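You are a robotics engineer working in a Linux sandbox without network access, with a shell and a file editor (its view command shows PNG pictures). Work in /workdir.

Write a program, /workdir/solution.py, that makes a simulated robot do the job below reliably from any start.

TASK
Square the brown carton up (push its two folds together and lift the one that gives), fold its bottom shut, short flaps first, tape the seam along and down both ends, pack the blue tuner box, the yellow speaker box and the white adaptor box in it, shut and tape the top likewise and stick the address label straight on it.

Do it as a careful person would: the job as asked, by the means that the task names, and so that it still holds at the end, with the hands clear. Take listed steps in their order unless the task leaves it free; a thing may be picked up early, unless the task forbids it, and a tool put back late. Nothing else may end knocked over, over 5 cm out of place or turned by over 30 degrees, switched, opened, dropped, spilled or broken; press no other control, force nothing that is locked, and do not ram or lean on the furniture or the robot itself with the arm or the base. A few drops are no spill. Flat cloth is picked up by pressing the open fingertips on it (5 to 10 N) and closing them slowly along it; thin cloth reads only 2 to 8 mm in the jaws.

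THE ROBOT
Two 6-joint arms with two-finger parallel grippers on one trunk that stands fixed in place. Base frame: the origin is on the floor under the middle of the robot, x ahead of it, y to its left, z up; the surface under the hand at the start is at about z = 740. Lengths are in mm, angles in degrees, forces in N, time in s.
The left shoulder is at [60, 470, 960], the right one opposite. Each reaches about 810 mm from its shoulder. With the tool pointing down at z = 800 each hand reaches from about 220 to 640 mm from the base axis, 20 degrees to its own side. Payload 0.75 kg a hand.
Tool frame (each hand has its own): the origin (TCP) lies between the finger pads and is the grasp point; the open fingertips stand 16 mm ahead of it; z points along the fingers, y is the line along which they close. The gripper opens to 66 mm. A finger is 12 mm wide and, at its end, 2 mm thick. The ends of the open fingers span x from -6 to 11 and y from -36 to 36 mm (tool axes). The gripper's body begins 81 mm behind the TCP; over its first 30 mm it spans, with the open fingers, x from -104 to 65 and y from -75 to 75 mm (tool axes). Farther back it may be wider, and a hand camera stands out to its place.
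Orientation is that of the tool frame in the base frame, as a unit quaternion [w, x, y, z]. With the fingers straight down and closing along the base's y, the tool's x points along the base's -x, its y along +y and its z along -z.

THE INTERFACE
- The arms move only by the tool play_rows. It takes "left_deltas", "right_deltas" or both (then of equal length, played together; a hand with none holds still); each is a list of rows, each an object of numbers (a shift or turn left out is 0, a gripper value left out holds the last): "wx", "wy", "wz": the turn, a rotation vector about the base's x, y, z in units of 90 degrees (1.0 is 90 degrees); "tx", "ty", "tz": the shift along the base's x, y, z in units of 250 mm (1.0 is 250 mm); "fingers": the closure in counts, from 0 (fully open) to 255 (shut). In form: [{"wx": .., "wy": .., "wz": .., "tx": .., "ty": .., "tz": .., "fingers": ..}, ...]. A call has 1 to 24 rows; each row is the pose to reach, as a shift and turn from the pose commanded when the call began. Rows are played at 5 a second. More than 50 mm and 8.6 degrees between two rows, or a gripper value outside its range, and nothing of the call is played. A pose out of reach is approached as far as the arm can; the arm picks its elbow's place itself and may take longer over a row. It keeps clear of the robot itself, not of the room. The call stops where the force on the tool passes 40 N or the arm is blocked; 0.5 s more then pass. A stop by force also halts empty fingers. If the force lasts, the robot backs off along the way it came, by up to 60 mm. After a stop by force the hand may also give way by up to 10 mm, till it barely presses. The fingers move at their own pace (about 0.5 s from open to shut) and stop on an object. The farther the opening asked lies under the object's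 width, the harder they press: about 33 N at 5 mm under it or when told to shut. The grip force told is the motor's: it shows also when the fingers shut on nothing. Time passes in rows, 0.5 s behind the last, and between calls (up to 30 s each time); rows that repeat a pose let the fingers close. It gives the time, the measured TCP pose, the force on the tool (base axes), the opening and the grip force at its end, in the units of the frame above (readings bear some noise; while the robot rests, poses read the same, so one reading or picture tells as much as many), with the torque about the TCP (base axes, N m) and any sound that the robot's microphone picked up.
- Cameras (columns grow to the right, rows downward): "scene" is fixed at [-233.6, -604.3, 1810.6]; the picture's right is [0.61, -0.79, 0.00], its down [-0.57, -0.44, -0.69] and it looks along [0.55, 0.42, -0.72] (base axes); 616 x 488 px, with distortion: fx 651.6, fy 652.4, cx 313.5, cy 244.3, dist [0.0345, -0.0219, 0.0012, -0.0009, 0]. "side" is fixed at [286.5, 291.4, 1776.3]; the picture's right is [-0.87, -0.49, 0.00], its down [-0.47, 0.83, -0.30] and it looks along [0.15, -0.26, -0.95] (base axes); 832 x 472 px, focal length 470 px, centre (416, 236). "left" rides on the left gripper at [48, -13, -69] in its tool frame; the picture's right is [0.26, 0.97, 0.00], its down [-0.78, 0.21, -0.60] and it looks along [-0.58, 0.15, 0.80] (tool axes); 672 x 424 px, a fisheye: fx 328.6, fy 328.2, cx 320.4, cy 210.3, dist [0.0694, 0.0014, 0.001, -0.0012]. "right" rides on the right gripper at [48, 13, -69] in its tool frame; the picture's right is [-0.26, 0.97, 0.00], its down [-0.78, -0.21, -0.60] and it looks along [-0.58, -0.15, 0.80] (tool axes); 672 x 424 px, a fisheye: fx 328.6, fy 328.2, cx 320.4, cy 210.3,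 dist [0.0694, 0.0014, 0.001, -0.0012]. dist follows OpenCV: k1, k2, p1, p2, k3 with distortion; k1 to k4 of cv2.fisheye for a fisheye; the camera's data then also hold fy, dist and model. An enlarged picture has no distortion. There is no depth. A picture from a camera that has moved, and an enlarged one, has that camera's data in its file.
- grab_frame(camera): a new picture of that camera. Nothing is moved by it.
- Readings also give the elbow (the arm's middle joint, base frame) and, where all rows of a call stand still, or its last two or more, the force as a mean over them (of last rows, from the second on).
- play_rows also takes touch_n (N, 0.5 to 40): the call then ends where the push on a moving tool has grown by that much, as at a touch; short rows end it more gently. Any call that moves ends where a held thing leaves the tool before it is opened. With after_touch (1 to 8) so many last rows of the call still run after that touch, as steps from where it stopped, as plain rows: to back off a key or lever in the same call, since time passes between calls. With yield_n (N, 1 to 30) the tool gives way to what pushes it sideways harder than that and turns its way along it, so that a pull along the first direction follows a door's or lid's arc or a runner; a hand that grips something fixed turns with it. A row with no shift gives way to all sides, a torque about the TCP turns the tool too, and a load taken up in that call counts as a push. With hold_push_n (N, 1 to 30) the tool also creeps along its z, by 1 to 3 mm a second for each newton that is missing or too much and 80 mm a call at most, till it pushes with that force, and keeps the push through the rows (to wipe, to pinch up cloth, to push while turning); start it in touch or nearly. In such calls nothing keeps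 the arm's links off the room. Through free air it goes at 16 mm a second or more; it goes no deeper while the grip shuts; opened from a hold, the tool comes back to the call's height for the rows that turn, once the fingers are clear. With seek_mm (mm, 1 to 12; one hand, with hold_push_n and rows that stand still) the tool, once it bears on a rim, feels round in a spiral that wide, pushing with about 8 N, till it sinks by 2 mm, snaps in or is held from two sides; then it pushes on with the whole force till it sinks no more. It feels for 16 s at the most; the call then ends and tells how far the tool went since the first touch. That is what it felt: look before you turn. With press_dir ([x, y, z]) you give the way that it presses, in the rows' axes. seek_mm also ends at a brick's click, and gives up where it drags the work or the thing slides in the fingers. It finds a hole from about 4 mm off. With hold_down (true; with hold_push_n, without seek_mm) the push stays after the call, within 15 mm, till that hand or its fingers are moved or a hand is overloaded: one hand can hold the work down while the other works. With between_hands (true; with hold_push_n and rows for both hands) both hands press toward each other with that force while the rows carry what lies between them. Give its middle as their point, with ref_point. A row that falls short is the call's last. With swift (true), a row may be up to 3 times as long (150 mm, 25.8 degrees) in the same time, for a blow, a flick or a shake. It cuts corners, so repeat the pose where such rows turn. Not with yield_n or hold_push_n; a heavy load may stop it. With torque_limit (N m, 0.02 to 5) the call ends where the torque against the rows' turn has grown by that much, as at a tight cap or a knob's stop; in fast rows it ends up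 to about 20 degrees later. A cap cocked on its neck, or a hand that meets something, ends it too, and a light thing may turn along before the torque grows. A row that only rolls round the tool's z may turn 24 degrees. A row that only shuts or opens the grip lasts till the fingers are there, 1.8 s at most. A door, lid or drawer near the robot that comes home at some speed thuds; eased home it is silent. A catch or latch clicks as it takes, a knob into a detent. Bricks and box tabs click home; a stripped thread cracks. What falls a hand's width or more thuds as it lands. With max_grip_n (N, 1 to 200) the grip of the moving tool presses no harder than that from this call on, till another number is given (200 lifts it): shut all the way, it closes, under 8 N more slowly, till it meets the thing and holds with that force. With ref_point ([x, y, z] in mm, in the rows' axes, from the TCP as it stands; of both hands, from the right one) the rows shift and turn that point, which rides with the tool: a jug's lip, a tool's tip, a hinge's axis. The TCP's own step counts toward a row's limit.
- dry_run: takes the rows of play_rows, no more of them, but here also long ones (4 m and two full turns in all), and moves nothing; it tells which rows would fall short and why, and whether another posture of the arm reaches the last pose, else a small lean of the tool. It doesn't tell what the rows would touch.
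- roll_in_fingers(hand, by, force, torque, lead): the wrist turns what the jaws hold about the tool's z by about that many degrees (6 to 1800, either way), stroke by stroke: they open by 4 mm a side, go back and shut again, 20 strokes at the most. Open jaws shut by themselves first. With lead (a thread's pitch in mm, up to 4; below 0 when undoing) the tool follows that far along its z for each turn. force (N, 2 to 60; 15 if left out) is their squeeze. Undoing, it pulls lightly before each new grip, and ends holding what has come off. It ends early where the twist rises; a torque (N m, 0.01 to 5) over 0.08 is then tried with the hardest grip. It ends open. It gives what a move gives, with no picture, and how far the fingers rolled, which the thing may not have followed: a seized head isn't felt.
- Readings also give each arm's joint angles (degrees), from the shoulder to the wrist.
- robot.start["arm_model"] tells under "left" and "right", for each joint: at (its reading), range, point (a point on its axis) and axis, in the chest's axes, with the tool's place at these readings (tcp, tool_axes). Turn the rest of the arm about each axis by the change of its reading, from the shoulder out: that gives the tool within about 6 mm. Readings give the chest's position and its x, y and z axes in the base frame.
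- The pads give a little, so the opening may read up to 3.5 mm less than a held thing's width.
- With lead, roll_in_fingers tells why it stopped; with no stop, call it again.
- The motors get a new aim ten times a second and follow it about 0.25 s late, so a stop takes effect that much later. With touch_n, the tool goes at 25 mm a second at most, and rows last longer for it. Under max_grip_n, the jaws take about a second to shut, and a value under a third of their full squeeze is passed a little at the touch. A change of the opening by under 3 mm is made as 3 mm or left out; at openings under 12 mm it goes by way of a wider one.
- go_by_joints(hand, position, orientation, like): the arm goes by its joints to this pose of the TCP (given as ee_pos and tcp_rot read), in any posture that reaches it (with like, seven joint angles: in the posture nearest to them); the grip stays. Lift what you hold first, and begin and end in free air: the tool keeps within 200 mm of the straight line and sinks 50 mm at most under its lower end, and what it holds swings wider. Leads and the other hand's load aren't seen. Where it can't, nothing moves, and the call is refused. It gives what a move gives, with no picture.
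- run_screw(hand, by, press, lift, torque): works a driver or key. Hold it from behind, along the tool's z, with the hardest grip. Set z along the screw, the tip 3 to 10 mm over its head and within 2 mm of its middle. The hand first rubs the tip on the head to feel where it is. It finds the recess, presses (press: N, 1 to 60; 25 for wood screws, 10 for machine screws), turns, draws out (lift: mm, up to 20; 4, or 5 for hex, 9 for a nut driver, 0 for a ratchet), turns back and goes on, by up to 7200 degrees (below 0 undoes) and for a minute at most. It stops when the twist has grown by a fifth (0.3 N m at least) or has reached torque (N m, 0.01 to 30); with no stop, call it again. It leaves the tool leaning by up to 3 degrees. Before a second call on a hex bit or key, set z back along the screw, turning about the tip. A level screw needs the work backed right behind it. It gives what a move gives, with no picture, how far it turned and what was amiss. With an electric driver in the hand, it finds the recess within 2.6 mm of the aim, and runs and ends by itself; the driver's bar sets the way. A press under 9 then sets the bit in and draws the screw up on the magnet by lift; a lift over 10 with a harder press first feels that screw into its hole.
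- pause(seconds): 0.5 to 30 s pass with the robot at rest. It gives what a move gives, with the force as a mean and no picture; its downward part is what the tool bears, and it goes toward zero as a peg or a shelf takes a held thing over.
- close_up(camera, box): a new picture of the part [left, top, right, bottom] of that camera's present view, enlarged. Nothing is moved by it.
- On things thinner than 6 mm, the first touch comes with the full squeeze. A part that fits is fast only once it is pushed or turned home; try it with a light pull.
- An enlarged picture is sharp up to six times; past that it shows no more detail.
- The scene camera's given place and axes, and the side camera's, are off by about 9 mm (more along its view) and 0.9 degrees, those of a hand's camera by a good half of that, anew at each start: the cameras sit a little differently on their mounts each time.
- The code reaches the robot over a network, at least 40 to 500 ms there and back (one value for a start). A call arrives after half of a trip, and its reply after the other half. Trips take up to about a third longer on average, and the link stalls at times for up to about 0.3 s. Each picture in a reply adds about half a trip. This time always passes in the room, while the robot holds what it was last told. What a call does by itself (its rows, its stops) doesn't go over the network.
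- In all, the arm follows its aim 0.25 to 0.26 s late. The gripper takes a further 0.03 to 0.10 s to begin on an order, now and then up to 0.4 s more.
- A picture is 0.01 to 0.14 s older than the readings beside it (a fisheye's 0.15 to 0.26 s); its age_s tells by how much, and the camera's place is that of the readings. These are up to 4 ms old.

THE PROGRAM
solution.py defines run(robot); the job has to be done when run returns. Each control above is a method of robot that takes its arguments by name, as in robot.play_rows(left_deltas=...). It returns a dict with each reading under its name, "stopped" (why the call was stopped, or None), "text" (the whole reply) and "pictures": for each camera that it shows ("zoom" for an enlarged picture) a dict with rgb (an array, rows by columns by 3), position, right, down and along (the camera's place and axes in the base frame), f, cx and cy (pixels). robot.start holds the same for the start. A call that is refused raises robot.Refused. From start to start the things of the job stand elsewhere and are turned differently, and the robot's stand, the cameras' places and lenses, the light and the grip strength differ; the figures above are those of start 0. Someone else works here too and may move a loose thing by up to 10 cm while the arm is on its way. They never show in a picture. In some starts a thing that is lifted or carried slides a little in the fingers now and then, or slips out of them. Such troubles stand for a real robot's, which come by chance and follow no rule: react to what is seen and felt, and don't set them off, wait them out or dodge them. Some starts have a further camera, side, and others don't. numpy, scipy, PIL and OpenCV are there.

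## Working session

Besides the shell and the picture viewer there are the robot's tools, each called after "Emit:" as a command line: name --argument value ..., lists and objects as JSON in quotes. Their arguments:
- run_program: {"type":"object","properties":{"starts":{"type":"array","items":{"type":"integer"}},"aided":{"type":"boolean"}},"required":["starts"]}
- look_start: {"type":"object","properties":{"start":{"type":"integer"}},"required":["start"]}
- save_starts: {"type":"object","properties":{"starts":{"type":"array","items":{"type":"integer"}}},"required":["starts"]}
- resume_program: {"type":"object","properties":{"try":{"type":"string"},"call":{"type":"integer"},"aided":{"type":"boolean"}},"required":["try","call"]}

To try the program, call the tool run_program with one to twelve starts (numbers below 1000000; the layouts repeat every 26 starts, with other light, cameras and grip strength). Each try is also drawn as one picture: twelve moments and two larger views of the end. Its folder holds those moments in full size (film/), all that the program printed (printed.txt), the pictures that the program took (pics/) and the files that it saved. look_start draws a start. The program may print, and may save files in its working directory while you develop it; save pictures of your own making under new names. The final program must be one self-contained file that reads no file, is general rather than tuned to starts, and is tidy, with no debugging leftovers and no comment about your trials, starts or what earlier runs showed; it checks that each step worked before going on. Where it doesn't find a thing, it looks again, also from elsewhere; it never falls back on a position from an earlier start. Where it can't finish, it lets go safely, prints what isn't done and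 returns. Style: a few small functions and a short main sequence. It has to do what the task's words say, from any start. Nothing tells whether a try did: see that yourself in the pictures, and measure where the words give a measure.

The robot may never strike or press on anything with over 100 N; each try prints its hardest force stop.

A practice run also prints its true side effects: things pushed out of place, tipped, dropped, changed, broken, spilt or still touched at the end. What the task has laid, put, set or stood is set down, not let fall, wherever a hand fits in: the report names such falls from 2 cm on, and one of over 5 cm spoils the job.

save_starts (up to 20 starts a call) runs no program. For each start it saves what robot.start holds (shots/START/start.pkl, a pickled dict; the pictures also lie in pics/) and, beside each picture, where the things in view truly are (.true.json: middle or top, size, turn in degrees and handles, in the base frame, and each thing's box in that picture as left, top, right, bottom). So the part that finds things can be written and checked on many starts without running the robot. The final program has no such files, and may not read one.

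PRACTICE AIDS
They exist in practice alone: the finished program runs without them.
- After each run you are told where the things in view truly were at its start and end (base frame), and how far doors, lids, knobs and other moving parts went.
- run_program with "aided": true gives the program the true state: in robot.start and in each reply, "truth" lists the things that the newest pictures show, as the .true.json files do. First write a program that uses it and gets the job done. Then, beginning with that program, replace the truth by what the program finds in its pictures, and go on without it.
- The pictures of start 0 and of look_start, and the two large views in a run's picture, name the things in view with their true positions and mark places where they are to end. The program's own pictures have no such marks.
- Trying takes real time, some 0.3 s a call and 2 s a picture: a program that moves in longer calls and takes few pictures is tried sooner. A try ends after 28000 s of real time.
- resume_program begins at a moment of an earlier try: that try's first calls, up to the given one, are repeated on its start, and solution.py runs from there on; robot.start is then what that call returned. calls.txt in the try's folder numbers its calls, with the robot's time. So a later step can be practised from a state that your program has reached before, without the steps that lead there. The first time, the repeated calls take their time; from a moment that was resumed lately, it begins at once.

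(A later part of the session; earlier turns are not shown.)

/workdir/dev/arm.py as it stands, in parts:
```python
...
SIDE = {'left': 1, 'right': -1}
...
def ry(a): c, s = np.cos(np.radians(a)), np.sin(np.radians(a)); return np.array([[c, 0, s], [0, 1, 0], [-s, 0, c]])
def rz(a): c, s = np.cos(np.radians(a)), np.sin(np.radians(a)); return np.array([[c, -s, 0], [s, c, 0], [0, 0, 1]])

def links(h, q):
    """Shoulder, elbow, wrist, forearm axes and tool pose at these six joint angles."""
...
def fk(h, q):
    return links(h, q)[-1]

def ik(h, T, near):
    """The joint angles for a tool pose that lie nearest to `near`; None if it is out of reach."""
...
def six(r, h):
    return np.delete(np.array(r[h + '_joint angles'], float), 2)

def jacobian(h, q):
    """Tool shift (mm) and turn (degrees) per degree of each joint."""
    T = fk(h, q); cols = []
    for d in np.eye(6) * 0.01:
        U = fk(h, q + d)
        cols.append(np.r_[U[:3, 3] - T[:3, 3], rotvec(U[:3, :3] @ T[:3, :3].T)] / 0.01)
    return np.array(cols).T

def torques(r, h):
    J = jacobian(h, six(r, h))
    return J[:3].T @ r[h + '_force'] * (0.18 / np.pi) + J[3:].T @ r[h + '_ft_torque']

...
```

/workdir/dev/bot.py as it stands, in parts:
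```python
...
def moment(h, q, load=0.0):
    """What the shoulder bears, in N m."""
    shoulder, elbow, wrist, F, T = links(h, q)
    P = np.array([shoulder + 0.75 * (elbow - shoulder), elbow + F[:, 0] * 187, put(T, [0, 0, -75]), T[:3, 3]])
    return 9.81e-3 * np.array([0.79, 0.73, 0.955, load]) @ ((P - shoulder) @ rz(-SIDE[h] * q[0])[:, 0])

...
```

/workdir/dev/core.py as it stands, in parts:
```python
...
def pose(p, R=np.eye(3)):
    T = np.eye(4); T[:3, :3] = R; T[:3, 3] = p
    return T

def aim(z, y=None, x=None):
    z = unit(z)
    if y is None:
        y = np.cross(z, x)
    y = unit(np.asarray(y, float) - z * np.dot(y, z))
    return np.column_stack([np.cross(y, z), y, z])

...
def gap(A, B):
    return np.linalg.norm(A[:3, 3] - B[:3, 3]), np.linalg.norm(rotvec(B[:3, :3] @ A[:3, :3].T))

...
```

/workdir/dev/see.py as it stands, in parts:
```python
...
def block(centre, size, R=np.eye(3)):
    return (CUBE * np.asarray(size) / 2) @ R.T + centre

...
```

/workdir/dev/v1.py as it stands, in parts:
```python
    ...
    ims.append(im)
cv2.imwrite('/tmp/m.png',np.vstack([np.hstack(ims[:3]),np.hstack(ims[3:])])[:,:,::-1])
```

```bash
cd /workdir/dev; for f in e26 e28 e29 e30 e33; do echo "### $f"; cat $f.py; done; cat fake.py mk.sh sh.sh
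```

```text
### e26
def flip(b, C, to, xp=24):
    go = C[:3, 1]; P0 = put(C, [xp, 0, 0]); yaw = np.degrees(np.arctan2(-go[0], go[1]))
    def held(th, z, t):
        return pose(P0 * [1, 1, 0] + t * (np.r_[to[:2], 0] - P0 * [1, 1, 0]) + z * Z, rz(t * (to[2] - yaw)) @ turn(go, th)) @ pose(-P0)
    def L(M, p, d=0, s=1): return M @ C @ tool([xp, 124 + d + 6 * abs(sind(p)), 0], [sind(p), -cosd(p), 0], y=[0, 0, s])
    def R(M, d=0):
        g = M[:3, :3] @ go; k = np.clip(-g[0] / 0.73, 0, 1); p = 36 + 9 * k
        return tool(put(M @ C, [xp, -124 - d - 4, 0]), rz(-25 * k) @ g * cosd(p) - Z * sind(p), x=-g)
    z0, z1 = P0[2], TABLE + 52.7 + xp
    for sg, s in ((1, 1), (-1, 1), (1, -1), (-1, -1)):
        steps = [(held(0, z0, 0), 62), (held(0, 890, 0.1), 62), (held(0, 925, 0.7), 55), (held(0, 930, 1), 25)] + [(held(sg * a, 930, 1), 25 - a / 3) for a in (45, 90, 135, 180)] + [(held(sg * 180, z1, 1), -45)]
        I = np.eye(4); path = [up(L(I, 62, 40, s), 90), L(I, 62, 30, s)] + [L(M, p, 0, s) for M, p in steps]
        q = posture('left', path, b.q['left'])
        if q is not None: break
    b.move(left=q, right=posture('right', [up(R(I, 40), 90), R(I, 30)] + [R(M) for M, p in steps], b.q['right']), lf=0, rf=255, free=1)
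    b.move(left=L(I, 62, 30, s), right=R(I, 30), mm=20, free=1); b.move(left=L(I, 62, 15, s), right=R(I, 15), mm=8, free=1)
    b.move(left=L(I, 62, 0, s), right=R(I), mm=6)
    b.move(left=[L(I, 62, 0, s)] * 6, right=[R(I)] * 6, lp=-14 * go, rp=14 * go); watch(b)
    for M, p in steps[1:]:
        g = M[:3, :3] @ go
        b.move(left=L(M, p, 0, s), right=R(M), lp=-14 * g, rp=14 * g, mm=12, deg=5); c, _ = watch(b)
        if FAKE_OK and c is not None and gap(c, M @ C)[0] > 25: b.say('LOST'); return C
    b.move(left=[L(M, p, 0, s)] * 6, right=[R(M)] * 6, lp=0 * g, rp=0 * g)
    b.move(left=L(M, p, 25, s), right=R(M, 25), mm=10); b.move(left=up(L(M, p, 45, s), 150), right=up(R(M, 45), 150), mm=25); watch(b)
    return M @ C

def run(robot):
    b = Bot(robot); e = restore(b, '/workdir/runs/035_start7/ready.pkl'); C, K = e['C'], e['K']; cams(); b.load['right'] = 0.37
    go, side = C[:3, 1], C[:3, 2]; top = put(C, [-52.7, 0, 0])
    def G(y, z, be, tw=0):
        T = gun_at(K, top + go * y + Z * z, be, go); return pose(T[:3, 3], turn(side, tw) @ T[:3, :3])
    def look():
        c, s = watch(b, top, 230); roller(b, c if c is not None and FAKE_OK else C)
    b.tip['right'] = K[:3, 3]
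    hold = lambda z, y=70: tool(put(C, [-52.7 - z, y, 0]), -Z * cosd(43) - go * sind(43), x=go)
    b.move(right=G(-150, -55, 94), mm=10, deg=4)
    b.move(right=[G(-138, -55, 94, 3)], rp=4 * go, mm=6); b.move(right=[G(-138, -55, 94, 15)], rp=5.5 * go, deg=4); look()
    b.move(right=G(-138, -2, 94, 20), rp=6 * go + 2 * Z, mm=6); look()
    b.move(right=G(-138, -2, 92, 2), rp=1.5 * go + 2 * Z, deg=4)
    b.move(right=[G(-135, 12, 90), G(-126, 22, 90)], rp=2 * go + 2 * Z, mm=4); look()
    b.move(right=[G(-119, 18, 90), G(-114, 12.5, 90)], rp=2 * go - 3 * Z, mm=4); b.move(right=[G(-95, 12.5, 90)], rp=2 * go - 9 * Z, mm=5); look()
    b.move(right=G(-10, 12.5, 90), mm=10); look()
    if np.linalg.norm(b.at('right')[:2, 3] - b.want('right')[:2, 3]) > 12: return
    hold = lambda z, y=85: tool(put(C, [-52.7 - z, y, 0]), -Z * cosd(43) - go * sind(43), x=go)
    lean = unit(side + 0.45 * go)
    pin = lambda z: tool(top + side * 64 + go * 20 + Z * z, -Z * cosd(55) - lean * sind(55), x=lean)
    b.move(left=[hold(15), hold(40, 110)], mm=12); b.move(left=pin(40), lf=255, free=1); b.move(left=pin(-16), mm=8)
    keep(b, 'half', C=C, K=K)
    b.move(right=[G(90, 12.5, 90), G(115, 12.5, 86)], mm=8); look()
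    b.move(right=[G(126, 14, 82), G(138, 10, 76)], rp=2 * go, mm=4); look()
    b.move(right=[G(138, 6, 55), G(134, 2, 40)], rp=0 * Z, mm=6, deg=4); look()
    b.move(right=[G(132, 2, 40, -9)], rp=-5.5 * go, deg=2); look(); b.move(right=G(132, -46, 40, -14), rp=-6.5 * go, mm=6); look()
    b.move(right=[G(132, -46, 48, -12), G(134, -46, 58, -10)], mm=6, deg=2); look()
    b.move(right=G(138, -46, 52), rp=0 * Z, deg=3)
    b.move(right=G(160, -46, 50), mm=8); b.move(left=pin(30), mm=10); b.move(left=PARK, lf=0, free=1)
    T = b.want('right'); w = put(T, [0, 0, -199.8]); U = lambda a: pose(w, turn(np.cross(side, Z), a)) @ pose(-w) @ T
    b.move(right=[U(30), U(60)], deg=4)
    A = lambda e: np.array([10, -30, 120, 0, -e, 0.])
    b.move(right=A(20), mm=25); b.move(right=A(-75), deg=5)
    T = cam_at(b, 'left', top + go * 290 + side * 50 + Z * 40, top + go * 110 - Z * 40, down=Z)
    goto(b, 'left', [T]); b.shot('left', [220, 110, 420, 310]); b.move(left=PARK, free=1)
    N = level([421, -473, 777], -5); R = N[:3, :3]
    tip = put(N, [153, -17, -29])
    H = lambda a, z=0: pose(tip + R @ ry(a) @ [-203, 0, 25 + z * 0] + Z * z, R @ rz(-6) @ aim(-Z, -Y))
    goto(b, 'right', [H(48, 120), H(48), H(0)], mm=25)
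    b.move(right=H(48, 30), mm=15, free=1)
    b.move(right=[H(48), H(40), H(30), H(20), H(10), H(0)], mm=8)
    b.move(right=[H(0)] * 3, rf=60); b.load['right'] = 0; b.move(right=H(0, 200), mm=20)
    T = cam_at(b, 'right', top - go * 250 - side * 120 + Z * 40, top - go * 120 - Z * 30, down=Z)
    goto(b, 'right', [T]); b.shot('right', [200, 90, 440, 330])
    c, s = watch(b, top, 230); C = c if c is not None and FAKE_OK else C
    keep(b, 'laid', C=C)
    C = flip(b, C, (410, 20, 0))
    keep(b, 'upright', C=C)
### e28
def run(robot):
    b = Bot(robot); C = restore(b, '/workdir/runs/042_start7/laid.pkl')['C']; cams(); G = stood([410, 20])
    def L(C, p, d=0, xp=0): return C @ tool([xp, 124 + d + 6 * abs(sind(p)), 0], [sind(p), -cosd(p), 0], y=[0, 0, 1])
    def R(C, d=0):
        g = C[:3, 1]; k = np.clip(-g[0] / 0.73, 0, 1); p = 36 + 9 * k
        return tool(put(C, [0, -124 - d - 4, 0]), rz(-25 * k) @ g * cosd(p) - Z * sind(p), x=-g)
    def R2(C, p, d=0, xp=0): return C @ tool([xp, -124 - d - 6 * abs(sind(p)), 0], [sind(p), cosd(p), 0], y=[0, 0, -1])
    go = C[:3, 1]; Cs = [blend(C, G, t) for t in (.25, .5, .75, 1)]
    b.move(left=posture('left', [up(L(C, 62, 40), 90), L(C, 62, 30), L(G, 50)], b.q['left']), right=posture('right', [up(R(C, 40), 90), R(C, 30), R(G)], b.q['right']), lf=0, rf=255, free=1)
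    b.move(left=L(C, 62, 20), right=R(C, 20), mm=20, free=1); b.move(left=L(C, 62), right=R(C), mm=6, lp=-6 * go, rp=6 * go)
    b.move(left=[L(c, 62) for c in Cs], right=[R(c) for c in Cs], mm=12, deg=4, lp=-6 * Y, rp=6 * Y)
    b.move(left=L(G, 50, 25), right=R(G, 25), mm=8, lp=0 * Y, rp=0 * Y); c, _ = watch(b); C = c if FAKE_OK else G
    keep(b, 'round', C=C); go = C[:3, 1]
    for p in (30, 15, 0):
        b.move(left=L(C, p, 20), right=R2(C, p, 20), rf=0, mm=12, free=1)
        b.move(left=L(C, p), right=R2(C, p), mm=4, lp=-14 * go, rp=14 * go)
        b.move(left=up(L(C, p), 25), right=up(R2(C, p), 25), mm=5); watch(b)
        b.move(left=L(C, p), right=R2(C, p), mm=5)
        b.move(left=L(C, p, 20), right=R2(C, p, 20), mm=5, lp=0 * Y, rp=0 * Y)
    b.shot('left'); b.shot('right')
### e29
def run(robot):
    b = Bot(robot); C = restore(b, '/workdir/runs/043_start7/round.pkl')['C']; cams()
    C = quarter(b, C, 5, 35, 0, 1, (410, -35)); keep(b, 'lying', C=C)
    if FAKE_OK and abs(C[2, 2]) < 0.95: return
    C = quarter(b, C, 26, 30, -12, -1, (375, -35)); keep(b, 'upright', C=C)
    if FAKE_OK and C[2, 0] < 0.95: return
    W = C @ OVER
    b.move(left=up(b.want('left'), 100), right=up(b.want('right'), 130), rf=100)
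    b.move(left=PARK, right=PARK, free=1)
    go, side = W[:3, 1], W[:3, 2]; floor = put(W, [44.7, 0, 0])
    for p, yaw, size, y, z, tilt in (([547, 318, 768], -86, [120, 50, 40], 55, 3, 12), ([452, 317, 766], -89, [110, 42, 36], 61, 43, 13), ([352, 316, 772], -92, [140, 54, 48], -8, -2, 0)):
        B = level(p, yaw + 180); K = pose([-21, 0, size[2] / 2 - 3], aim([-sind(25), 0, -cosd(25)], x=X))
        R = np.column_stack([-side, -go, Z])
        D = pose(floor + go * y + Z * (z + size[2] / 2 + size[1] / 2 * sind(tilt)), turn(side, tilt) @ R)
        A = pose(floor + go * 25 + Z * 222, R); M = pose(floor + go * (y - 6 * tilt / 12) + Z * 125, D[:3, :3])
        goto(b, 'left', [up(B @ K, 120), B @ K, up(B @ K, 220), A @ K, M @ K, D @ K], lf=0)
        b.move(left=up(B @ K, 40), free=1); b.move(left=up(B @ K, 35), free=1); b.move(left=B @ K, mm=8)
        b.move(left=[B @ K] * 6, lf=255, max_grip_n=15)
        b.move(left=[up(B @ K, 30)], mm=10); b.move(left=[up(B @ K, 220), A @ K], mm=25, free=1)
        b.move(left=M @ K, mm=12, free=1); b.move(left=D @ K, mm=8); work(b, W)
        b.move(left=[D @ K] * 4, lf=255 * (1 - (size[1] + 8) / 66))
        b.move(left=[M @ K, A @ K], mm=12); b.move(left=up(B @ K, 220), free=1); W2 = work(b, W, 'side')
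    keep(b, 'packed', W=W2)
### e30
def run(robot):
    b = Bot(robot); W = restore(b, '/workdir/runs/044_start7/packed.pkl')['W']; cams(); G = upright([395, -20], 57)
    def both(ls, rs, **k): return dict(left=[poke(W, 1, *p, **k) for p in ls], right=[poke(W, 3, *p, **k) for p in rs])
    a = [(0, 130, 35)]; b.move(**{h: posture(h, v, b.q[h]) for h, v in both(a, a, off=30).items()}, lf=255, rf=255, free=1)
    a = [(0, 65, 35)]; b.move(**both(a, a, off=25), free=1)
    a = [(0, 65, 35), (20, 65, 35), (45, 65, 35), (70, 62, 30), (98, 60, 25)]
    b.move(**both(a, a + [(125, 60, 18), (145, 62, 10)]), mm=10); work(b, W)
    a = [(100, 60, 25), (70, 62, 30), (45, 65, 35), (25, 120, 35)]; b.move(**both(a[1:], a), mm=12); W = work(b, W)
    def nip(i, d): return tool(put(W @ panel(i), [-d, 0, 0]) + 6 * W[:3, 2], -Z * cosd(12) + W[:3, 2] * sind(12), x=-W[:3, 2])
    b.move(left=up(b.want('left'), 30), right=up(b.want('right'), 30), rf=0, free=1)
    b.move(left=PARK, right=nip(3, -100), free=1)
    b.move(right=nip(3, -40), free=1); b.move(right=nip(3, 30), mm=10)
    for f in (150, 216): b.move(right=[nip(3, 30)] * 2, rf=f)
    b.move(right=[nip(3, 30)] * 3, rf=0); b.move(right=nip(3, -100), mm=15); W = work(b, W)
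    grip = lambda C: tool(put(C @ panel(0), [86.5 - 28, 0, 0]), -Z * cosd(25) + C[:3, 1] * sind(25), x=C[:3, 1])
    b.move(right=up(b.want('right'), 30), rf=100, free=1)
    goto(b, 'right', [up(grip(W), 60), grip(W), grip(G)])
    b.move(right=grip(W), mm=15); b.move(right=[grip(W)] * 3, rf=255)
    b.move(right=[up(grip(W), 4)] + [up(grip(blend(W, G, t)), 4) for t in (.33, .66, 1)], mm=12, deg=4); b.move(right=grip(G), mm=5)
    b.move(right=[grip(G)] * 3, rf=100); b.move(right=up(grip(G), 70), mm=15)
    W = work(b, G); keep(b, 'turned', W=W)
    go, side = W[:3, 1], W[:3, 2]; top = put(W, [-52.7, 0, 0])
    press = lambda a, r: tool(put(W @ panel(1, 90, -1, a), [r, 0, -2]) + 30 * side, -Z * cosd(10) - side * sind(10), x=-side)
    front = lambda a, r, off=2: pose(-40 * go) @ poke(W, 0, a, r, 40, off, yaw=40)
    rear = lambda a, r, off=2: pose(30 * go) @ poke(W, 2, a, r, 40, off, yaw=50)
    b.move(left=posture('left', [up(press(30, 65), 70), press(30, 65), press(98, 58)], b.q['left']), right=posture('right', [front(0, 130, 30), front(0, 70), front(90, 60)], b.q['right']), lf=255, rf=255, free=1)
    b.move(left=press(30, 65), right=front(0, 70, 25), mm=20, free=1)
    b.move(left=[press(55, 62), press(80, 60), press(99, 58)], mm=8); b.move(left=[press(99, 58)] * 3, lp=-10 * Z); work(b, W)
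    b.move(right=[front(0, 70), front(20, 70), front(45, 68)], mm=8); work(b, W)
    b.move(right=[front(70, 64), front(90, 60)], mm=8); b.move(right=[front(90, 60)] * 3, rp=-10 * Z); work(b, W)
    b.move(left=[press(88, 58), up(press(88, 58), 90)], lp=0 * Z, mm=15)
    goto(b, 'left', [rear(0, 130, 30), rear(0, 70), rear(90, 60)]); b.move(left=rear(0, 70, 25), free=1)
    b.move(left=[rear(0, 70), rear(20, 70), rear(45, 68), rear(70, 64), rear(90, 60), rear(100, 60)], mm=8); work(b, W)
    b.move(left=[rear(70, 62), rear(45, 65), rear(25, 120)], mm=12); W2 = work(b, W)
    hold = lambda z, y=70: tool(top + go * y + Z * z, -Z * cosd(43) - go * sind(43), x=go)
    goto(b, 'left', [hold(100), hold(0)], lf=0)
    b.move(left=hold(0), mm=8); b.move(left=[hold(0)] * 3, lp=-12 * Z); work(b, W)
    b.move(right=[front(70, 62), front(45, 110)], rp=0 * Z, mm=12); b.move(right=PARK, rf=60, free=1); W = work(b, W)
    b.shot('side', around(SCENE['side'], put(fk('right', PARK), [0, 0, 300]), 250)); b.say(b.truth.get('red tape gun'))
    keep(b, 'held', W=W)
### e33
def run(robot):
    b = Bot(robot); W = restore(b, '/workdir/runs/049_start7/near.pkl')['W']; cams()
    L = level([513, -354, 823], -5)
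    def T(F, x, z, p, s=1): return F @ pose([x, 0, z], ry(p)) @ tool([0, 0, 0], rz(-30) @ X, y=s * Z)
    def see(p=None, mm=130):
        b.shot('scene', around(SCENE['scene'], put(b.want('right'), [0, 0, 50]) if p is None else p, mm)); t = b.truth.get('address label')
        if t: b.say('   LABEL', {k: v for k, v in t.items() if k in ('yaw', 'tilt', 'foot_top_z')}, 'in D', put(np.linalg.inv(D), t['centre']), 'tool', put(np.linalg.inv(b.at('right')), t['centre']))
    go, side = W[:3, 1], W[:3, 2]; top = put(W, [-52.7, 0, 0]); D = pose(top - 45 * side, np.column_stack([go, -side, Z]))
    b.say(D.round(2), yaw_of(D))
    b.move(right=T(L, -41 - 40, 0, 38), mm=15, free=1); b.move(right=T(L, -41 - 20, 0, 38), mm=10, free=1); b.move(right=T(L, -41, 0, 38), mm=6)
    b.move(right=[T(L, -41, 0, 38)] * 3, rf=255); see()
    b.move(right=[T(L, -46, 20, 38), T(L, -51, 55, 38), T(L, -51, 130, 30)], mm=8); see()
    tilt = lambda y, z, lat=0: tool(put(D, [y, lat, z]), -Z * cosd(43) - go * sind(43), x=go)
    goto(b, 'left', [tilt(110, 110), tilt(40, 0), tilt(-52, 0)], lf=255 * (1 - 40 / 66))
    q = posture("right", [T(D, -20, 130, 25), T(D, -40, 5, 40)], b.q["right"]); b.move(right=[(q + b.q["right"]) / 2 - [0, 22, 0, 0, 0, 0], q], free=1); b.say("moment", moment("right", q)); b.move(right=[T(D, -20, 80, 25)], free=1); see(top, 160); keep(b, 'over', W=W)
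    b.move(right=[T(D, -20, 60, 25), T(D, -30, 45, 27)], mm=5); see(top, 160)
    b.move(right=[T(D, -37, 25, 32), T(D, -40, 5, 40)], mm=5); see(top, 160)
    b.move(left=tilt(42, 25), free=1); b.move(left=tilt(42, 0), mm=5, lp=-8 * Z); b.move(left=tilt(5, 0), mm=8); see(top, 160)
    b.move(right=[T(D, -40, 8, 40)] * 3, rf=255 * (1 - 12 / 66)); see(top, 160)
    b.move(right=[T(D, -62, 10, 40), T(D, -90, 25, 40)], mm=5); see(top, 160)
    b.move(right=T(D, -130, 110, 40), free=1)
    b.move(left=tilt(-50, 0), mm=8); see(top, 160)
    b.move(left=tilt(-50, 30), lp=0 * Z, mm=8); b.move(left=tilt(80, 120)); see(top, 160)
    b.shot('side', around(SCENE['side'], top, 160)); keep(b, 'done', W=W)
"""Offline check of solution.py: follows the rows exactly, no physics. usage: fake.py [state.pkl]"""
import sys, os, pickle, importlib.util, numpy as np
os.makedirs('/tmp/fake', exist_ok=True); os.chdir('/tmp/fake')
spec = importlib.util.spec_from_file_location('sol', '/workdir/solution.py'); S = importlib.util.module_from_spec(spec); spec.loader.exec_module(S)
start = pickle.load(open('/workdir/shots/7/start.pkl', 'rb'))
class Fake:
    class Refused(Exception): pass
    def __init__(s): s.start = start
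    def grab_frame(s, camera): return {'truth': list(s.bot.truth.values()) if hasattr(s, 'bot') else [], 'pictures': {camera: start['pictures'].get(camera, start['pictures']['scene'])}}
    def close_up(s, camera, box): return s.grab_frame(camera)
    def pause(s, seconds): return s.bot.last
fake = Fake()
from scipy.spatial import cKDTree
def cloud(blocks):
    t = np.linspace(0, 1, 8); w = np.array([[(a if i & 4 else 1 - a) * (b if i & 2 else 1 - b) * (c if i & 1 else 1 - c) for i in range(8)] for a in t for b in t for c in t if {a, b, c} & {0, 1}])
    return (w @ blocks).reshape(-1, 3)
def dist(P, c, size, yaw):
    d = np.abs((P - c) @ S.rz(yaw)) - np.array(size) / 2
    return (np.linalg.norm(np.maximum(d, 0), axis=1) + np.minimum(d.max(1), 0)).min()
OBST = {'blue': ([547, 318, 768], [120, 50, 40], -86), 'yellow': ([452, 317, 766], [110, 42, 36], -89), 'white': ([352, 316, 772], [140, 54, 48], -92),
        'oboard': ([442, 317, 744], [220, 340, 8], -89), 'feeder': ([539, -356, 786], [118, 120, 75], -95)}
def play(self, paths, fingers={}, free=False, push={}, **kw):
    fake.bot = self; self.calls += 1; last = dict(self.last); msg = ''
    for h, path in paths.items():
        self.q[h] = q = path[-1]
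        last[h + '_joint angles'] = np.insert(q - self.error(h, q), 2, 0)
        if fingers.get(h) is not None: last[h + '_finger_gap'] = 66 * (1 - fingers[h] / 255)
        P = np.concatenate([cloud(S.hand_blocks(S.fk(h, p), last[h + '_finger_gap'])) for p in path])
        low = min(S.hand_blocks(S.fk(h, p), last[h + '_finger_gap'])[2:, :, 2].min() for p in path)
        near = min((dist(P, *o), n) for n, o in OBST.items())
        W = np.concatenate([cloud(S.arm_blocks(h, p)[:-1]) for p in path]); body = np.maximum(W[:, 0] - 190, W[:, 2] - 838).min()
        if body < 20: msg += ' BODY %.0f' % body
        msg += ' %s q %s low %.0f tip %.0f %s %.0f' % (h[0], q.round(), low - 740, P[:, 2].min() - 740, near[1], near[0])
    if len(paths):
        A, B = (cloud(S.arm_blocks(h, self.q[h])) for h in S.SIDE)
        msg += ' | %.0f' % cKDTree(A).query(B)[0].min()
    last['stopped'] = None; self.last = last
    self.say('  #%d n=%d' % (self.calls, len(path)) + msg)
    return True
S.Bot.play = play
S.Bot.swing = lambda self, h, q: play(self, {h: list(np.linspace(self.q[h], q, 12))})
S.Bot.say = lambda self, *a: print(*a)
S.peek = lambda *a, **k: None
S.keep = lambda *a, **k: None
S.run(fake)
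#!/bin/bash
# usage: mk.sh exp.py  -> concatenates the library files and the experiment into solution.py
cd /workdir/dev; cat "$@" | grep -v '^from \(core\|kin\|bot\|arm\|see\|steps\) import' > ../solution.py
#!/bin/bash
# short log + montage of the last N pictures of the last run
cd /workdir; r=$(ls -t runs | head -1); echo $r
sed 's/ q \[[^]]*\]//; s/  */ /g; s/\[ /[/g; s/\. / /g; s/\.\]/]/g' runs/$r/log.txt | grep -v "${3:-NOTHING}" | cut -c1-${4:-130} | tail -${2:-60}; tail -4 runs/$r/printed.txt
[ "${1:-8}" -gt 0 ] && python3 dev/mont.py ${r} $(ls runs/$r/pics | grep png | tail -${1:-8} | sed 's/.png//') -c 4 -s ${S:-0.55}
```

```bash
cd /workdir/dev; cat > fit3.py <<'EOF'
import pickle, glob, sys
from bot import *
runs = sorted(glob.glob('../runs/054_*'))
def readpose(r,h):
    w,x,y,z = r[h+'_tcp_rot']; return pose(r[h+'_ee_pos'], Rot.from_quat([x,y,z,w]).as_matrix())
data=[]
for R in runs:
    L = pickle.load(open(R+'/calls.pkl','rb'))
    for h in SIDE:
        p=np.zeros(3); M=np.eye(3); rows=[]
        r0=L[0][2]
        rows.append((p.copy(),M.copy(),six(r0,h),torques(r0,h),readpose(r0,h),0))
        for name,kw,r in L[1:]:
            if name!='play_rows': continue
            if r['stopped']: print(R,h,'stopped',r['stopped'][:60]); break
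            d=kw.get(h+'_deltas')
            if d:
                d=d[-1]; p=p+250*np.array([d['tx'],d['ty'],d['tz']]); M=Rot.from_rotvec(np.radians(90)*np.array([d['wx'],d['wy'],d['wz']])).as_matrix()@M
            if 'reach' in r['text']: print(R,h,[l for l in r['text'].split('\n') if 'reach' in l][0][:100])
            rows.append((p.copy(),M.copy(),six(r,h),torques(r,h),readpose(r,h),1))
        data.append((R,h,rows))
pickle.dump(data,open('/tmp/obs.pkl','wb'))
e=np.array([gap(fk(h,r[2]),r[4]) for R,h,rows in data for r in rows]); print('fk vs read',e.mean(0),e.max(0))
print(L[5][0], L[5][2]['text'][:900])
print(L[0][2].keys())
EOF
python3 fit3.py
```

```text
fk vs read [0.4 0.1] [1.  0.3]
play_rows time: 10.6
left_ee_pos: [224.1, 241.5, 1001.6]
left_tcp_rot: [0.253, 0.843, 0.316, 0.355]
left_force: [0.3, -1.2, 4.9]
left_ft_torque: [0.13, -0.02, 0.26]
left_finger_gap: 65.9
left_grip_force: 0.0
left_joint angles: [86.2, -26.8, 0.0, 142.3, -58.7, 60.4, -23.6]
left_elbow: [54.0, 552.0, 1254.9]
right_ee_pos: [223.7, -241.1, 998.7]
right_tcp_rot: [-0.254, 0.843, -0.313, 0.355]
right_force: [-0.7, 0.1, 3.7]
right_ft_torque: [-0.14, -0.02, -0.22]
right_finger_gap: 65.9
right_grip_force: 0.0
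right_joint angles: [86.3, -26.5, 0.0, 142.8, -59.3, 59.9, -23.0]
right_elbow: [55.0, -550.9, 1255.0]
left joints allow a turn about the tool's z of: [150.0, -200.0]
right joints allow a turn about the tool's z of: [190.0, -150.0]
chest position: [-0.1, 0.1, 960.0]
chest axes: [[1.0, 0.0, 0.0], [0.0, 1.0, 0.0], [0.0, 0.0, 1.0]]
dict_keys(['stopped', 'text', 'time', 'left_ee_pos', 'left_tcp_rot', 'left_force', 'left_ft_torque', 'left_finger_gap', 'left_grip_force', 'left_joint angles', 'left_elbow', 'right_ee_pos', 'right_tcp_rot', 'right_force', 'right_ft_torque', 'right_finger_gap', 'right_grip_force', 'right_joint angles', 'right_elbow', 'chest position', 'chest axes', 'truth', 'pictures', 'arm_model'])
```

```bash
cd /workdir/dev; cat > fit4.py <<'EOF'
import pickle
from bot import *
np.set_printoptions(precision=3)
data=pickle.load(open('/tmp/obs.pkl','rb'))
def heights(h,q):
    s,e,w,F,T=links(h,q); U=rz(-SIDE[h]*q[0])@ry(q[1])
    return np.array([U[2,0],U[2,2],F[2,0],F[2,2],T[2,2],T[2,0]])
def basis(h,q):
    b=heights(h,q); return np.array([(heights(h,q+d)-b)/np.radians(0.01) for d in np.eye(6)*0.01])
S=[]
for k,(R,h,rows) in enumerate(data):
    T0=rows[0][4]; T0=pose(T0[:3,3]+[0,0,10],aim(-Z,Y))
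    for p,M,q,tau,T,moved in rows:
        C=pose(T0[:3,3]+p,M@T0[:3,:3]); qc=ik(h,C,q)
        J=jacobian(h,qc); A=np.linalg.inv(J)@np.block([[np.eye(3),np.zeros((3,3))],[np.zeros((3,3)),M]])
        S.append((k,qc-q,A,basis(h,q),tau,moved,q,h,J))
n=len(data); rows=[];rhs=[]
for k,d,A,B,tau,moved,q,h,J in S:
    for j in range(6):
        r=np.zeros(6*n+6*7); r[6*k:6*k+6]=-A[j]; r[6*n+7*j:6*n+7*j+6]=B[j]; r[6*n+7*j+6]=tau[j]
        rows.append(r); rhs.append(d[j])
A=np.array(rows); y=np.array(rhs)
w=np.tile([1,1,1,.7,.7,.4],len(S)); reg=np.eye(A.shape[1])*0.01
x=np.linalg.lstsq(np.vstack([A*w[:,None],reg]),np.r_[y*w,np.zeros(A.shape[1])],rcond=None)[0]
res=(y-A@x).reshape(-1,6); print('rms deg',res.std(0))
print(x[6*n:].reshape(6,7)); print('kp',-np.degrees(1)/x[6*n:].reshape(6,7)[:,6])
print('start offsets'); print(x[:6*n].reshape(n,6)[:8].round(1))
e=np.array([s[8]@r for s,r in zip(S,res)]); print('cart rms',e.std(0),'max',np.abs(e).max(0))
K=np.array([s[0] for s in S]); tau=np.array([s[4] for s in S]); 
for k in range(0,n,3):
    m=K==k; print(k,'rms',res[m].std(0),'mean',res[m].mean(0),'slope',np.array([np.polyfit(tau[m,j],res[m,j],1)[0] for j in range(6)]))
pickle.dump((S,x,n),open('/tmp/obs2.pkl','wb'))
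EOF
python3 fit4.py
```

```text
rms deg [0.243 0.897 0.26  0.298 0.329 0.384]
[[-0.    -0.    -0.    -0.     0.     0.    -0.065]
 [ 3.065  0.054 -1.905 -0.931 -0.426 -0.121 -0.076]
 [ 0.    -0.     0.65  -0.241 -0.096  0.079 -0.182]
 [ 0.    -0.     0.     0.     0.702 -0.029  0.09 ]
 [ 0.    -0.    -0.    -0.     0.161  0.075  0.071]
 [ 0.     0.    -0.    -0.     0.    -0.005 -0.553]]
kp [ 876.673  754.487  314.22  -639.034 -810.727  103.681]
start offsets
[[ 0.5 -0.2 -1.5 -0.2 -0.3  0. ]
 [ 0.2 -0.7  0.7  0.6 -0.3  0.2]
 [-0.1 -0.3 -5.4 -0.1 -0.3 -0.1]
 [ 1.3  0.6  3.5  0.6 -0.5  0.2]
 [-0.4  0.1 -3.  -0.4 -0.3 -0.1]
 [ 0.2 -0.6  0.6  0.6 -0.5 -0. ]
 [-0.3  0.9 -2.7 -0.2 -0.4 -0.1]
 [ 1.1  0.7  3.2  0.5 -0.3  0.1]]
cart rms [1.235 1.327 7.069 0.517 0.813 0.256] max [ 4.415  5.541 27.157  1.744  2.649  0.913]
0 rms [0.249 0.881 0.248 0.308 0.333 0.368] mean [-0.036  0.009  0.002 -0.044  0.011 -0.   ] slope [ 0.004  0.2   -0.012  0.124 -0.005  1.671]
3 rms [0.229 0.937 0.225 0.284 0.358 0.34 ] mean [-0.069 -0.059 -0.026 -0.026  0.005  0.   ] slope [-0.016  0.005  0.004 -0.066  0.003 -1.597]
6 rms [0.276 0.86  0.34  0.265 0.336 0.295] mean [-0.066  0.006 -0.005 -0.03   0.012  0.   ] slope [ 0.059  0.083  0.011 -0.068 -0.032  0.048]
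9 rms [0.221 0.901 0.18  0.295 0.278 0.424] mean [-0.043 -0.054 -0.005 -0.008 -0.029  0.   ] slope [-0.034 -0.097 -0.008  0.018 -0.011 -0.495]
12 rms [0.224 0.816 0.165 0.287 0.306 0.335] mean [-0.046  0.048  0.037  0.015  0.005  0.   ] slope [-0.018  0.103  0.01  -0.086 -0.028  0.18 ]
15 rms [0.203 0.84  0.21  0.28  0.297 0.373] mean [-0.017  0.021 -0.023  0.004  0.009  0.   ] slope [ 0.037 -0.075 -0.002 -0.023 -0.045 -0.514]
18 rms [0.247 0.875 0.258 0.315 0.295 0.397] mean [ 0.     0.034 -0.009  0.01  -0.039  0.   ] slope [ 0.056  0.068  0.006 -0.109  0.034 -1.652]
21 rms [0.208 1.022 0.241 0.289 0.286 0.351] mean [-0.067 -0.082 -0.016  0.01  -0.031  0.   ] slope [ 0.012 -0.248 -0.019  0.043  0.005  2.456]
```

```bash
cd /workdir/dev; cat > fit5.py <<'EOF'
import pickle, glob
from bot import *
import matplotlib; matplotlib.use('Agg'); import matplotlib.pyplot as plt
np.set_printoptions(precision=3)
S,x,n=pickle.load(open('/tmp/obs2.pkl','rb'))
fig,ax=plt.subplots(3,6,figsize=(20,10))
for j in range(6):
    d=np.array([s[1][j]+s[2][j]@x[6*s[0]:6*s[0]+6] for s in S]); B=np.array([s[3][j] for s in S]); tau=np.array([s[4][j] for s in S])
    q=np.array([s[6][j] for s in S]); dq=np.r_[0,np.diff(q)]; K=np.array([s[0] for s in S]); dq[np.r_[True,np.diff(K)!=0]]=0
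    g=B@x[6*n+7*j:6*n+7*j+6]
    ax[0,j].scatter(tau,d-g,c=K,s=5,cmap='tab20'); ax[1,j].scatter(np.clip(dq,-4,4),d-g,c=K,s=5,cmap='tab20'); ax[2,j].scatter(np.clip(dq,-4,4),tau,c=K,s=5,cmap='tab20')
plt.tight_layout(); plt.savefig('/tmp/m.png',dpi=70)
EOF
python3 fit5.py
```

```text
Traceback (most recent call last):
  File "/workdir/dev/fit5.py", line 3, in <module>
    import matplotlib; matplotlib.use('Agg'); import matplotlib.pyplot as plt
    ^^^^^^^^^^^^^^^^^
ModuleNotFoundError: No module named 'matplotlib'
```

View /tmp/m.png

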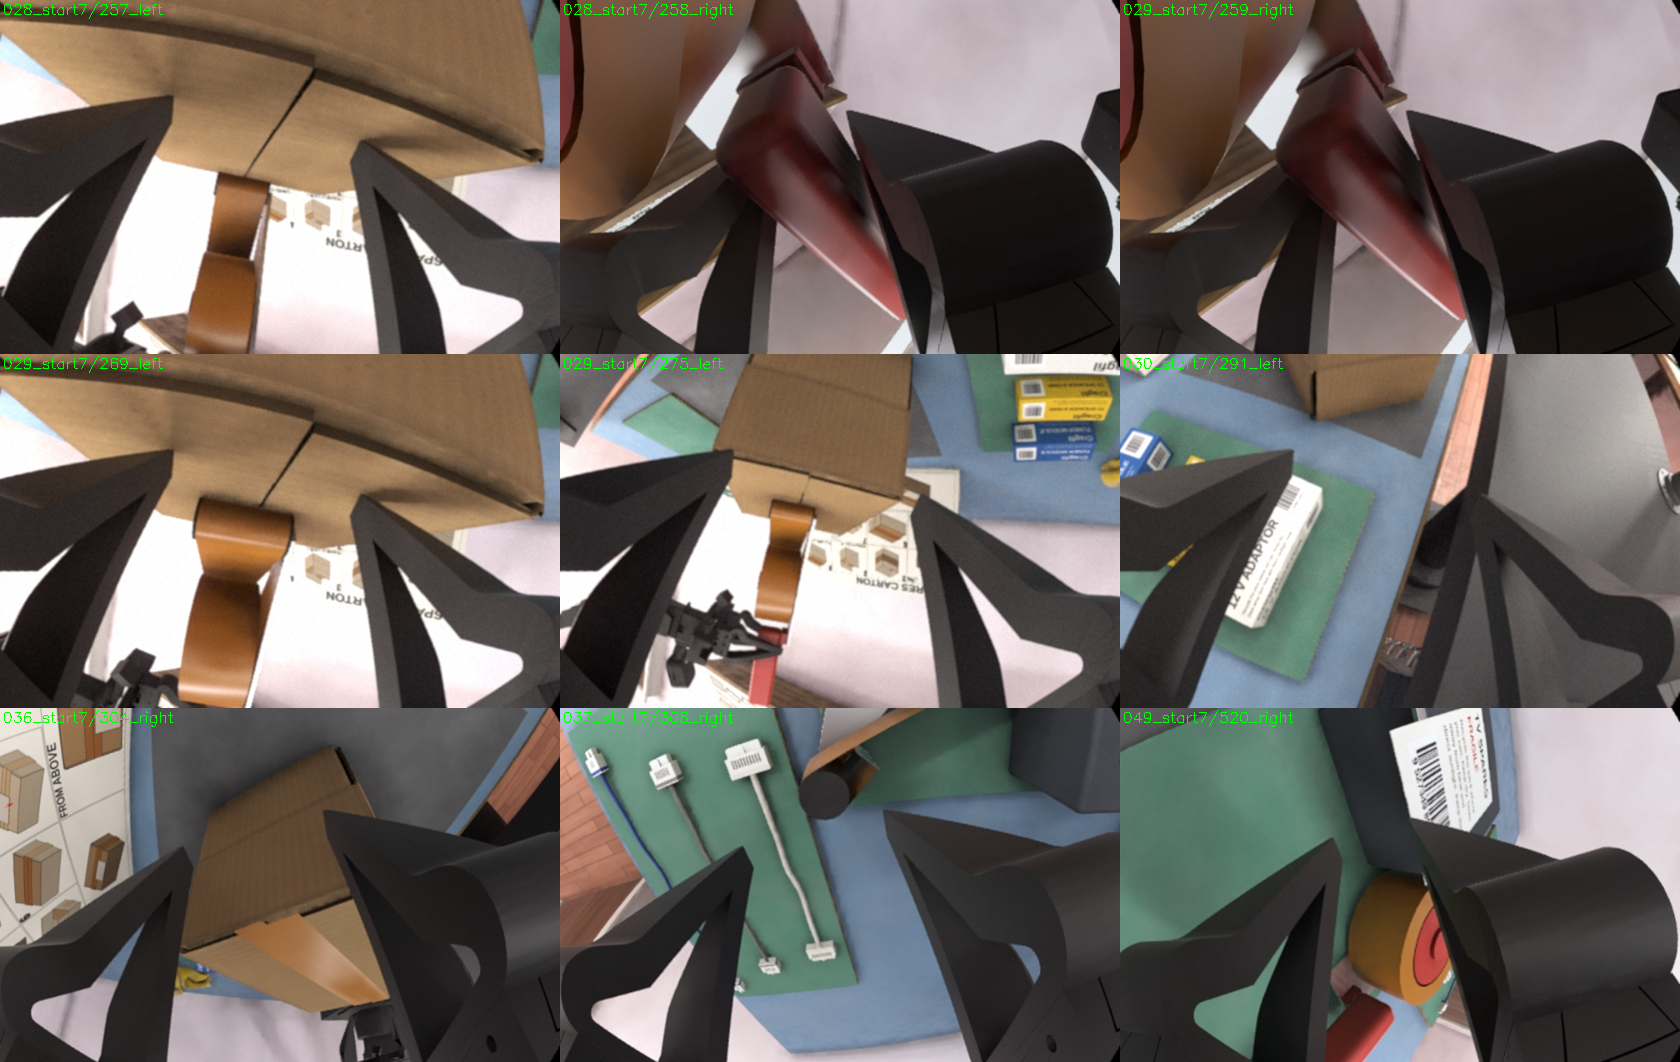

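```bash
cd /workdir/dev; cat > plot.py <<'EOF'
import numpy as np, cv2
def scatter(x,y,c=None,title='',size=(260,220)):
    w,h=size; im=np.full((h,w,3),255,np.uint8); x=np.asarray(x,float); y=np.asarray(y,float)
    x0,x1,y0,y1=x.min(),x.max()+1e-9,y.min(),y.max()+1e-9
    U=lambda a:(10+(a-x0)/(x1-x0)*(w-20)); V=lambda a:(h-10-(a-y0)/(y1-y0)*(h-30))
    cv2.line(im,(int(U(0)),0),(int(U(0)),h),(200,200,200)); cv2.line(im,(0,int(V(0))),(w,int(V(0))),(200,200,200))
    col=np.random.default_rng(1).integers(0,220,(100,3))
    for i in range(len(x)): cv2.circle(im,(int(U(x[i])),int(V(y[i]))),1,(0,0,0) if c is None else tuple(map(int,col[int(c[i])%100])),-1)
    cv2.putText(im,'%s x%.2g..%.2g y%.2g..%.2g'%(title,x0,x1,y0,y1),(2,12),0,0.38,(0,0,200)); cv2.rectangle(im,(0,0),(w-1,h-1),(0,0,0))
    return im
def grid(rows,path='/tmp/m.png'): cv2.imwrite(path,np.vstack([np.hstack(r) for r in rows]))
EOF
cat > fit5.py <<'EOF'
import pickle, glob
from bot import *
from plot import *
S,x,n=pickle.load(open('/tmp/obs2.pkl','rb'))
G=[[],[],[]]
for j in range(6):
    d=np.array([s[1][j]+s[2][j]@x[6*s[0]:6*s[0]+6] for s in S]); B=np.array([s[3][j] for s in S]); tau=np.array([s[4][j] for s in S])
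    q=np.array([s[6][j] for s in S]); dq=np.r_[0,np.diff(q)]; K=np.array([s[0] for s in S]); dq[np.r_[True,np.diff(K)!=0]]=0
    g=B@x[6*n+7*j:6*n+7*j+6]
    G[0].append(scatter(tau,d-g,K,'lag/tau')); G[1].append(scatter(np.clip(dq,-4,4),d-g,K,'lag/dq')); G[2].append(scatter(np.clip(dq,-4,4),tau,K,'tau/dq'))
grid(G)
EOF
python3 fit5.py
```

```text
(no output)
```

View /tmp/m.png

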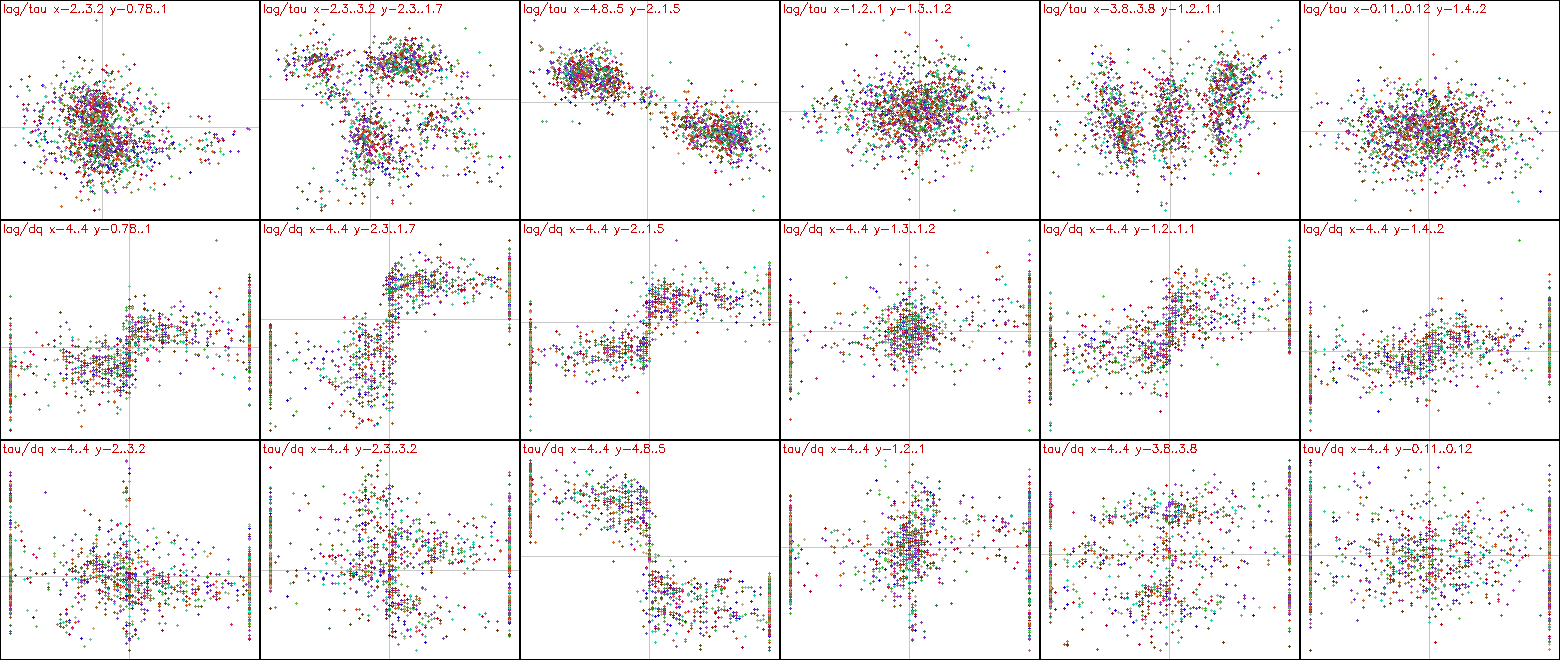

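```bash
cd /workdir/dev; cat > fit6.py <<'EOF'
import pickle, glob
from bot import *
from plot import *
np.set_printoptions(precision=3)
S,x0,n=pickle.load(open('/tmp/obs2.pkl','rb')); off=x0[:6*n].reshape(n,6)
def heights(h,q):
    s,e,w,F,T=links(h,q); U=rz(-SIDE[h]*q[0])@ry(q[1])
    return np.array([U[2,0],U[2,2],F[2,0],F[2,2],T[2,2],T[2,0]])
def basis(h,q):
    b=heights(h,q); return np.array([(heights(h,q+d)-b)/np.radians(0.01) for d in np.eye(6)*0.01])
out=[];k=0
for R in sorted(glob.glob('../runs/054_*')):
    L = pickle.load(open(R+'/calls.pkl','rb'))
    for h in SIDE:
        r0=L[0][2]; C=pose(np.array(r0[h+'_ee_pos'])+[0,0,10],aim(-Z,Y)); q=six(r0,h); hist=[ik(h,C,q)]; M=np.eye(3)
        for name,kw,r in L[1:]:
            if name!='play_rows' or not kw.get(h+'_deltas'): continue
            for d in kw[h+'_deltas']:
                D=Rot.from_rotvec(np.radians(90)*np.array([d['wx'],d['wy'],d['wz']])).as_matrix()
                T=pose(C[:3,3]+250*np.array([d['tx'],d['ty'],d['tz']]),D@C[:3,:3]); hist.append(ik(h,T,hist[-1]))
            C=T; M=D@M; q=six(r,h); qc=hist[-1]; H=np.array(hist)
            # travel since the last reversal and last row's speed
            trav=np.zeros(6)
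            for j in range(6):
                dd=np.diff(H[:,j])[::-1]; dd=dd[np.abs(dd)>1e-6]; s=np.sign(dd[0]); m=np.argmax(np.sign(dd)!=s) if (np.sign(dd)!=s).any() else len(dd); trav[j]=dd[:m].sum()
            J=jacobian(h,qc); A=np.linalg.inv(J)@np.block([[np.eye(3),np.zeros((3,3))],[np.zeros((3,3)),M]])
            out.append(dict(k=k,h=h,q=q,lag=qc-q,A=A,B=basis(h,q),trav=trav,speed=H[-1]-H[-2],J=J,mom=moment(h,q),n=len(kw[h+'_deltas'])))
        k+=1
pickle.dump(out,open('/tmp/obs3.pkl','wb'))
EOF
python3 fit6.py
cat > fit7.py <<'EOF'
import pickle
from bot import *
from plot import *
np.set_printoptions(precision=3)
D=pickle.load(open('/tmp/obs3.pkl','rb')); n=24; NP=10
rows=[];rhs=[];w=[]
for d in D:
    for j in range(6):
        s=np.sign(d['trav'][j]); r=np.zeros(6*n+6*NP); r[6*d['k']:6*d['k']+6]=-d['A'][j]
        r[6*n+NP*j:6*n+NP*j+NP]=np.r_[d['B'][j],s,s*d['mom']/10*(j==1),d['speed'][j]/5,s*abs(d['B'][j][4])*(j in(2,4))]
        rows.append(r); rhs.append(d['lag'][j]); w.append([1,1,1,.7,.7,.5][j]*(abs(d['trav'][j])>[.5,2.5,1,.5,.5,.5][j])*(abs(d['q'][4])>25 or j<3))
A=np.array(rows); y=np.array(rhs); w=np.array(w)
x=np.linalg.lstsq(np.vstack([A*w[:,None],np.eye(A.shape[1])*0.01]),np.r_[y*w,np.zeros(A.shape[1])],rcond=None)[0]
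res=np.where(w>0,y-A@x,np.nan).reshape(-1,6); print('rms',np.nanstd(res,0)); print(x[6*n:].reshape(6,NP))
print('start',x[:6*n].reshape(n,6).round(1)[:6])
K=np.array([d['k'] for d in D]); T=np.array([d['trav'] for d in D])
for k in range(n): print(k,'stick dev',np.nanmean((res*np.sign(T))[K==k],0).round(2))
full=(y-A@x).reshape(-1,6); m=np.isfinite(res).all(1)
e=np.array([d['J']@r for d,r in zip(D,full)]); print('cart rms',e[m].std(0),'all',e.std(0))
Q=np.array([d['q'] for d in D]); sp=np.array([d['speed'] for d in D]); mo=np.array([d['mom'] for d in D])
grid([[scatter(np.clip(T[:,j],-6,6),full[:,j],K,'res/trav') for j in range(6)],[scatter(sp[:,j],full[:,j],K,'res/speed') for j in range(6)],[scatter(mo if j==1 else Q[:,4],full[:,j],np.sign(T[:,j])+1,'res/mom,q5') for j in range(6)]])
EOF
python3 fit7.py
```

```text
rms [0.165 0.179 0.235 0.214 0.208 0.287]
[[-0.    -0.    -0.    -0.     0.    -0.     0.153  0.     0.17  -0.   ]
 [ 0.151  1.015  0.799  0.097  0.161 -0.016  0.459  0.851  0.2   -0.   ]
 [ 0.    -0.     0.35   0.085  0.012 -0.002  0.485 -0.     0.242 -0.099]
 [ 0.    -0.     0.    -0.     0.489 -0.026  0.118  0.     0.268  0.   ]
 [-0.    -0.    -0.    -0.     0.214 -0.018  0.209 -0.     0.247 -0.01 ]
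 [-0.     0.    -0.    -0.     0.    -0.127  0.155  0.     0.152 -0.   ]]
start [[ 0.2 -0.3 -2.  -0.2 -0.3  0. ]
 [-0.3 -0.7  0.2  0.7 -0.3  0.2]
 [-0.4 -0.4 -6.1 -0.1 -0.3 -0.1]
 [ 0.7  0.5  3.1  0.6 -0.4  0.2]
 [-0.7  0.  -3.8 -0.4 -0.2 -0.1]
 [-0.1 -0.3 -0.   0.7 -0.5  0. ]]
0 stick dev [ 0.03 -0.04  0.07  0.06 -0.01  0.02]
1 stick dev [ 0.01  0.07 -0.04 -0.    0.01  0.09]
2 stick dev [-0.03 -0.06  0.07  0.01  0.01  0.03]
3 stick dev [ 0.03 -0.    0.01 -0.02  0.04 -0.02]
4 stick dev [-0.04  0.06  0.1  -0.08 -0.    0.04]
5 stick dev [ 0.07  0.07 -0.05  0.03  0.02 -0.01]
6 stick dev [ 0.03 -0.07 -0.09 -0.02 -0.05  0.01]
7 stick dev [ 0.02 -0.04 -0.02  0.05 -0.05  0.03]
8 stick dev [0.03 0.02 0.07 0.   0.02 0.  ]
9 stick dev [ 0.01  0.01  0.01  0.03 -0.03  0.08]
10 stick dev [ 0.05  0.07 -0.06  0.01  0.01 -0.02]
11 stick dev [ 0.04 -0.11  0.08 -0.03  0.01  0.05]
12 stick dev [ 0.02 -0.01 -0.02 -0.03  0.01 -0.03]
13 stick dev [ 0.    0.05 -0.01 -0.02 -0.06 -0.04]
14 stick dev [ 0.01  0.02 -0.12  0.04  0.05 -0.03]
15 stick dev [-0.07 -0.   -0.   -0.06 -0.05 -0.01]
16 stick dev [-0.01 -0.07  0.09  0.01  0.02  0.01]
17 stick dev [-0.04 -0.03  0.    0.05  0.02 -0.02]
18 stick dev [ 0.02  0.01  0.03  0.   -0.    0.01]
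19 stick dev [ 0.02  0.02  0.02  0.   -0.    0.06]
20 stick dev [-0.06 -0.07 -0.03  0.02 -0.02 -0.07]
21 stick dev [-0.04  0.07  0.01  0.04 -0.03 -0.09]
22 stick dev [-0.03  0.04 -0.06 -0.01  0.06 -0.06]
23 stick dev [-0.07 -0.02 -0.1  -0.07  0.02 -0.03]
cart rms [0.841 0.808 0.982 0.136 0.154 0.142] all [0.916 0.895 2.255 0.23  0.276 0.15 ]
```

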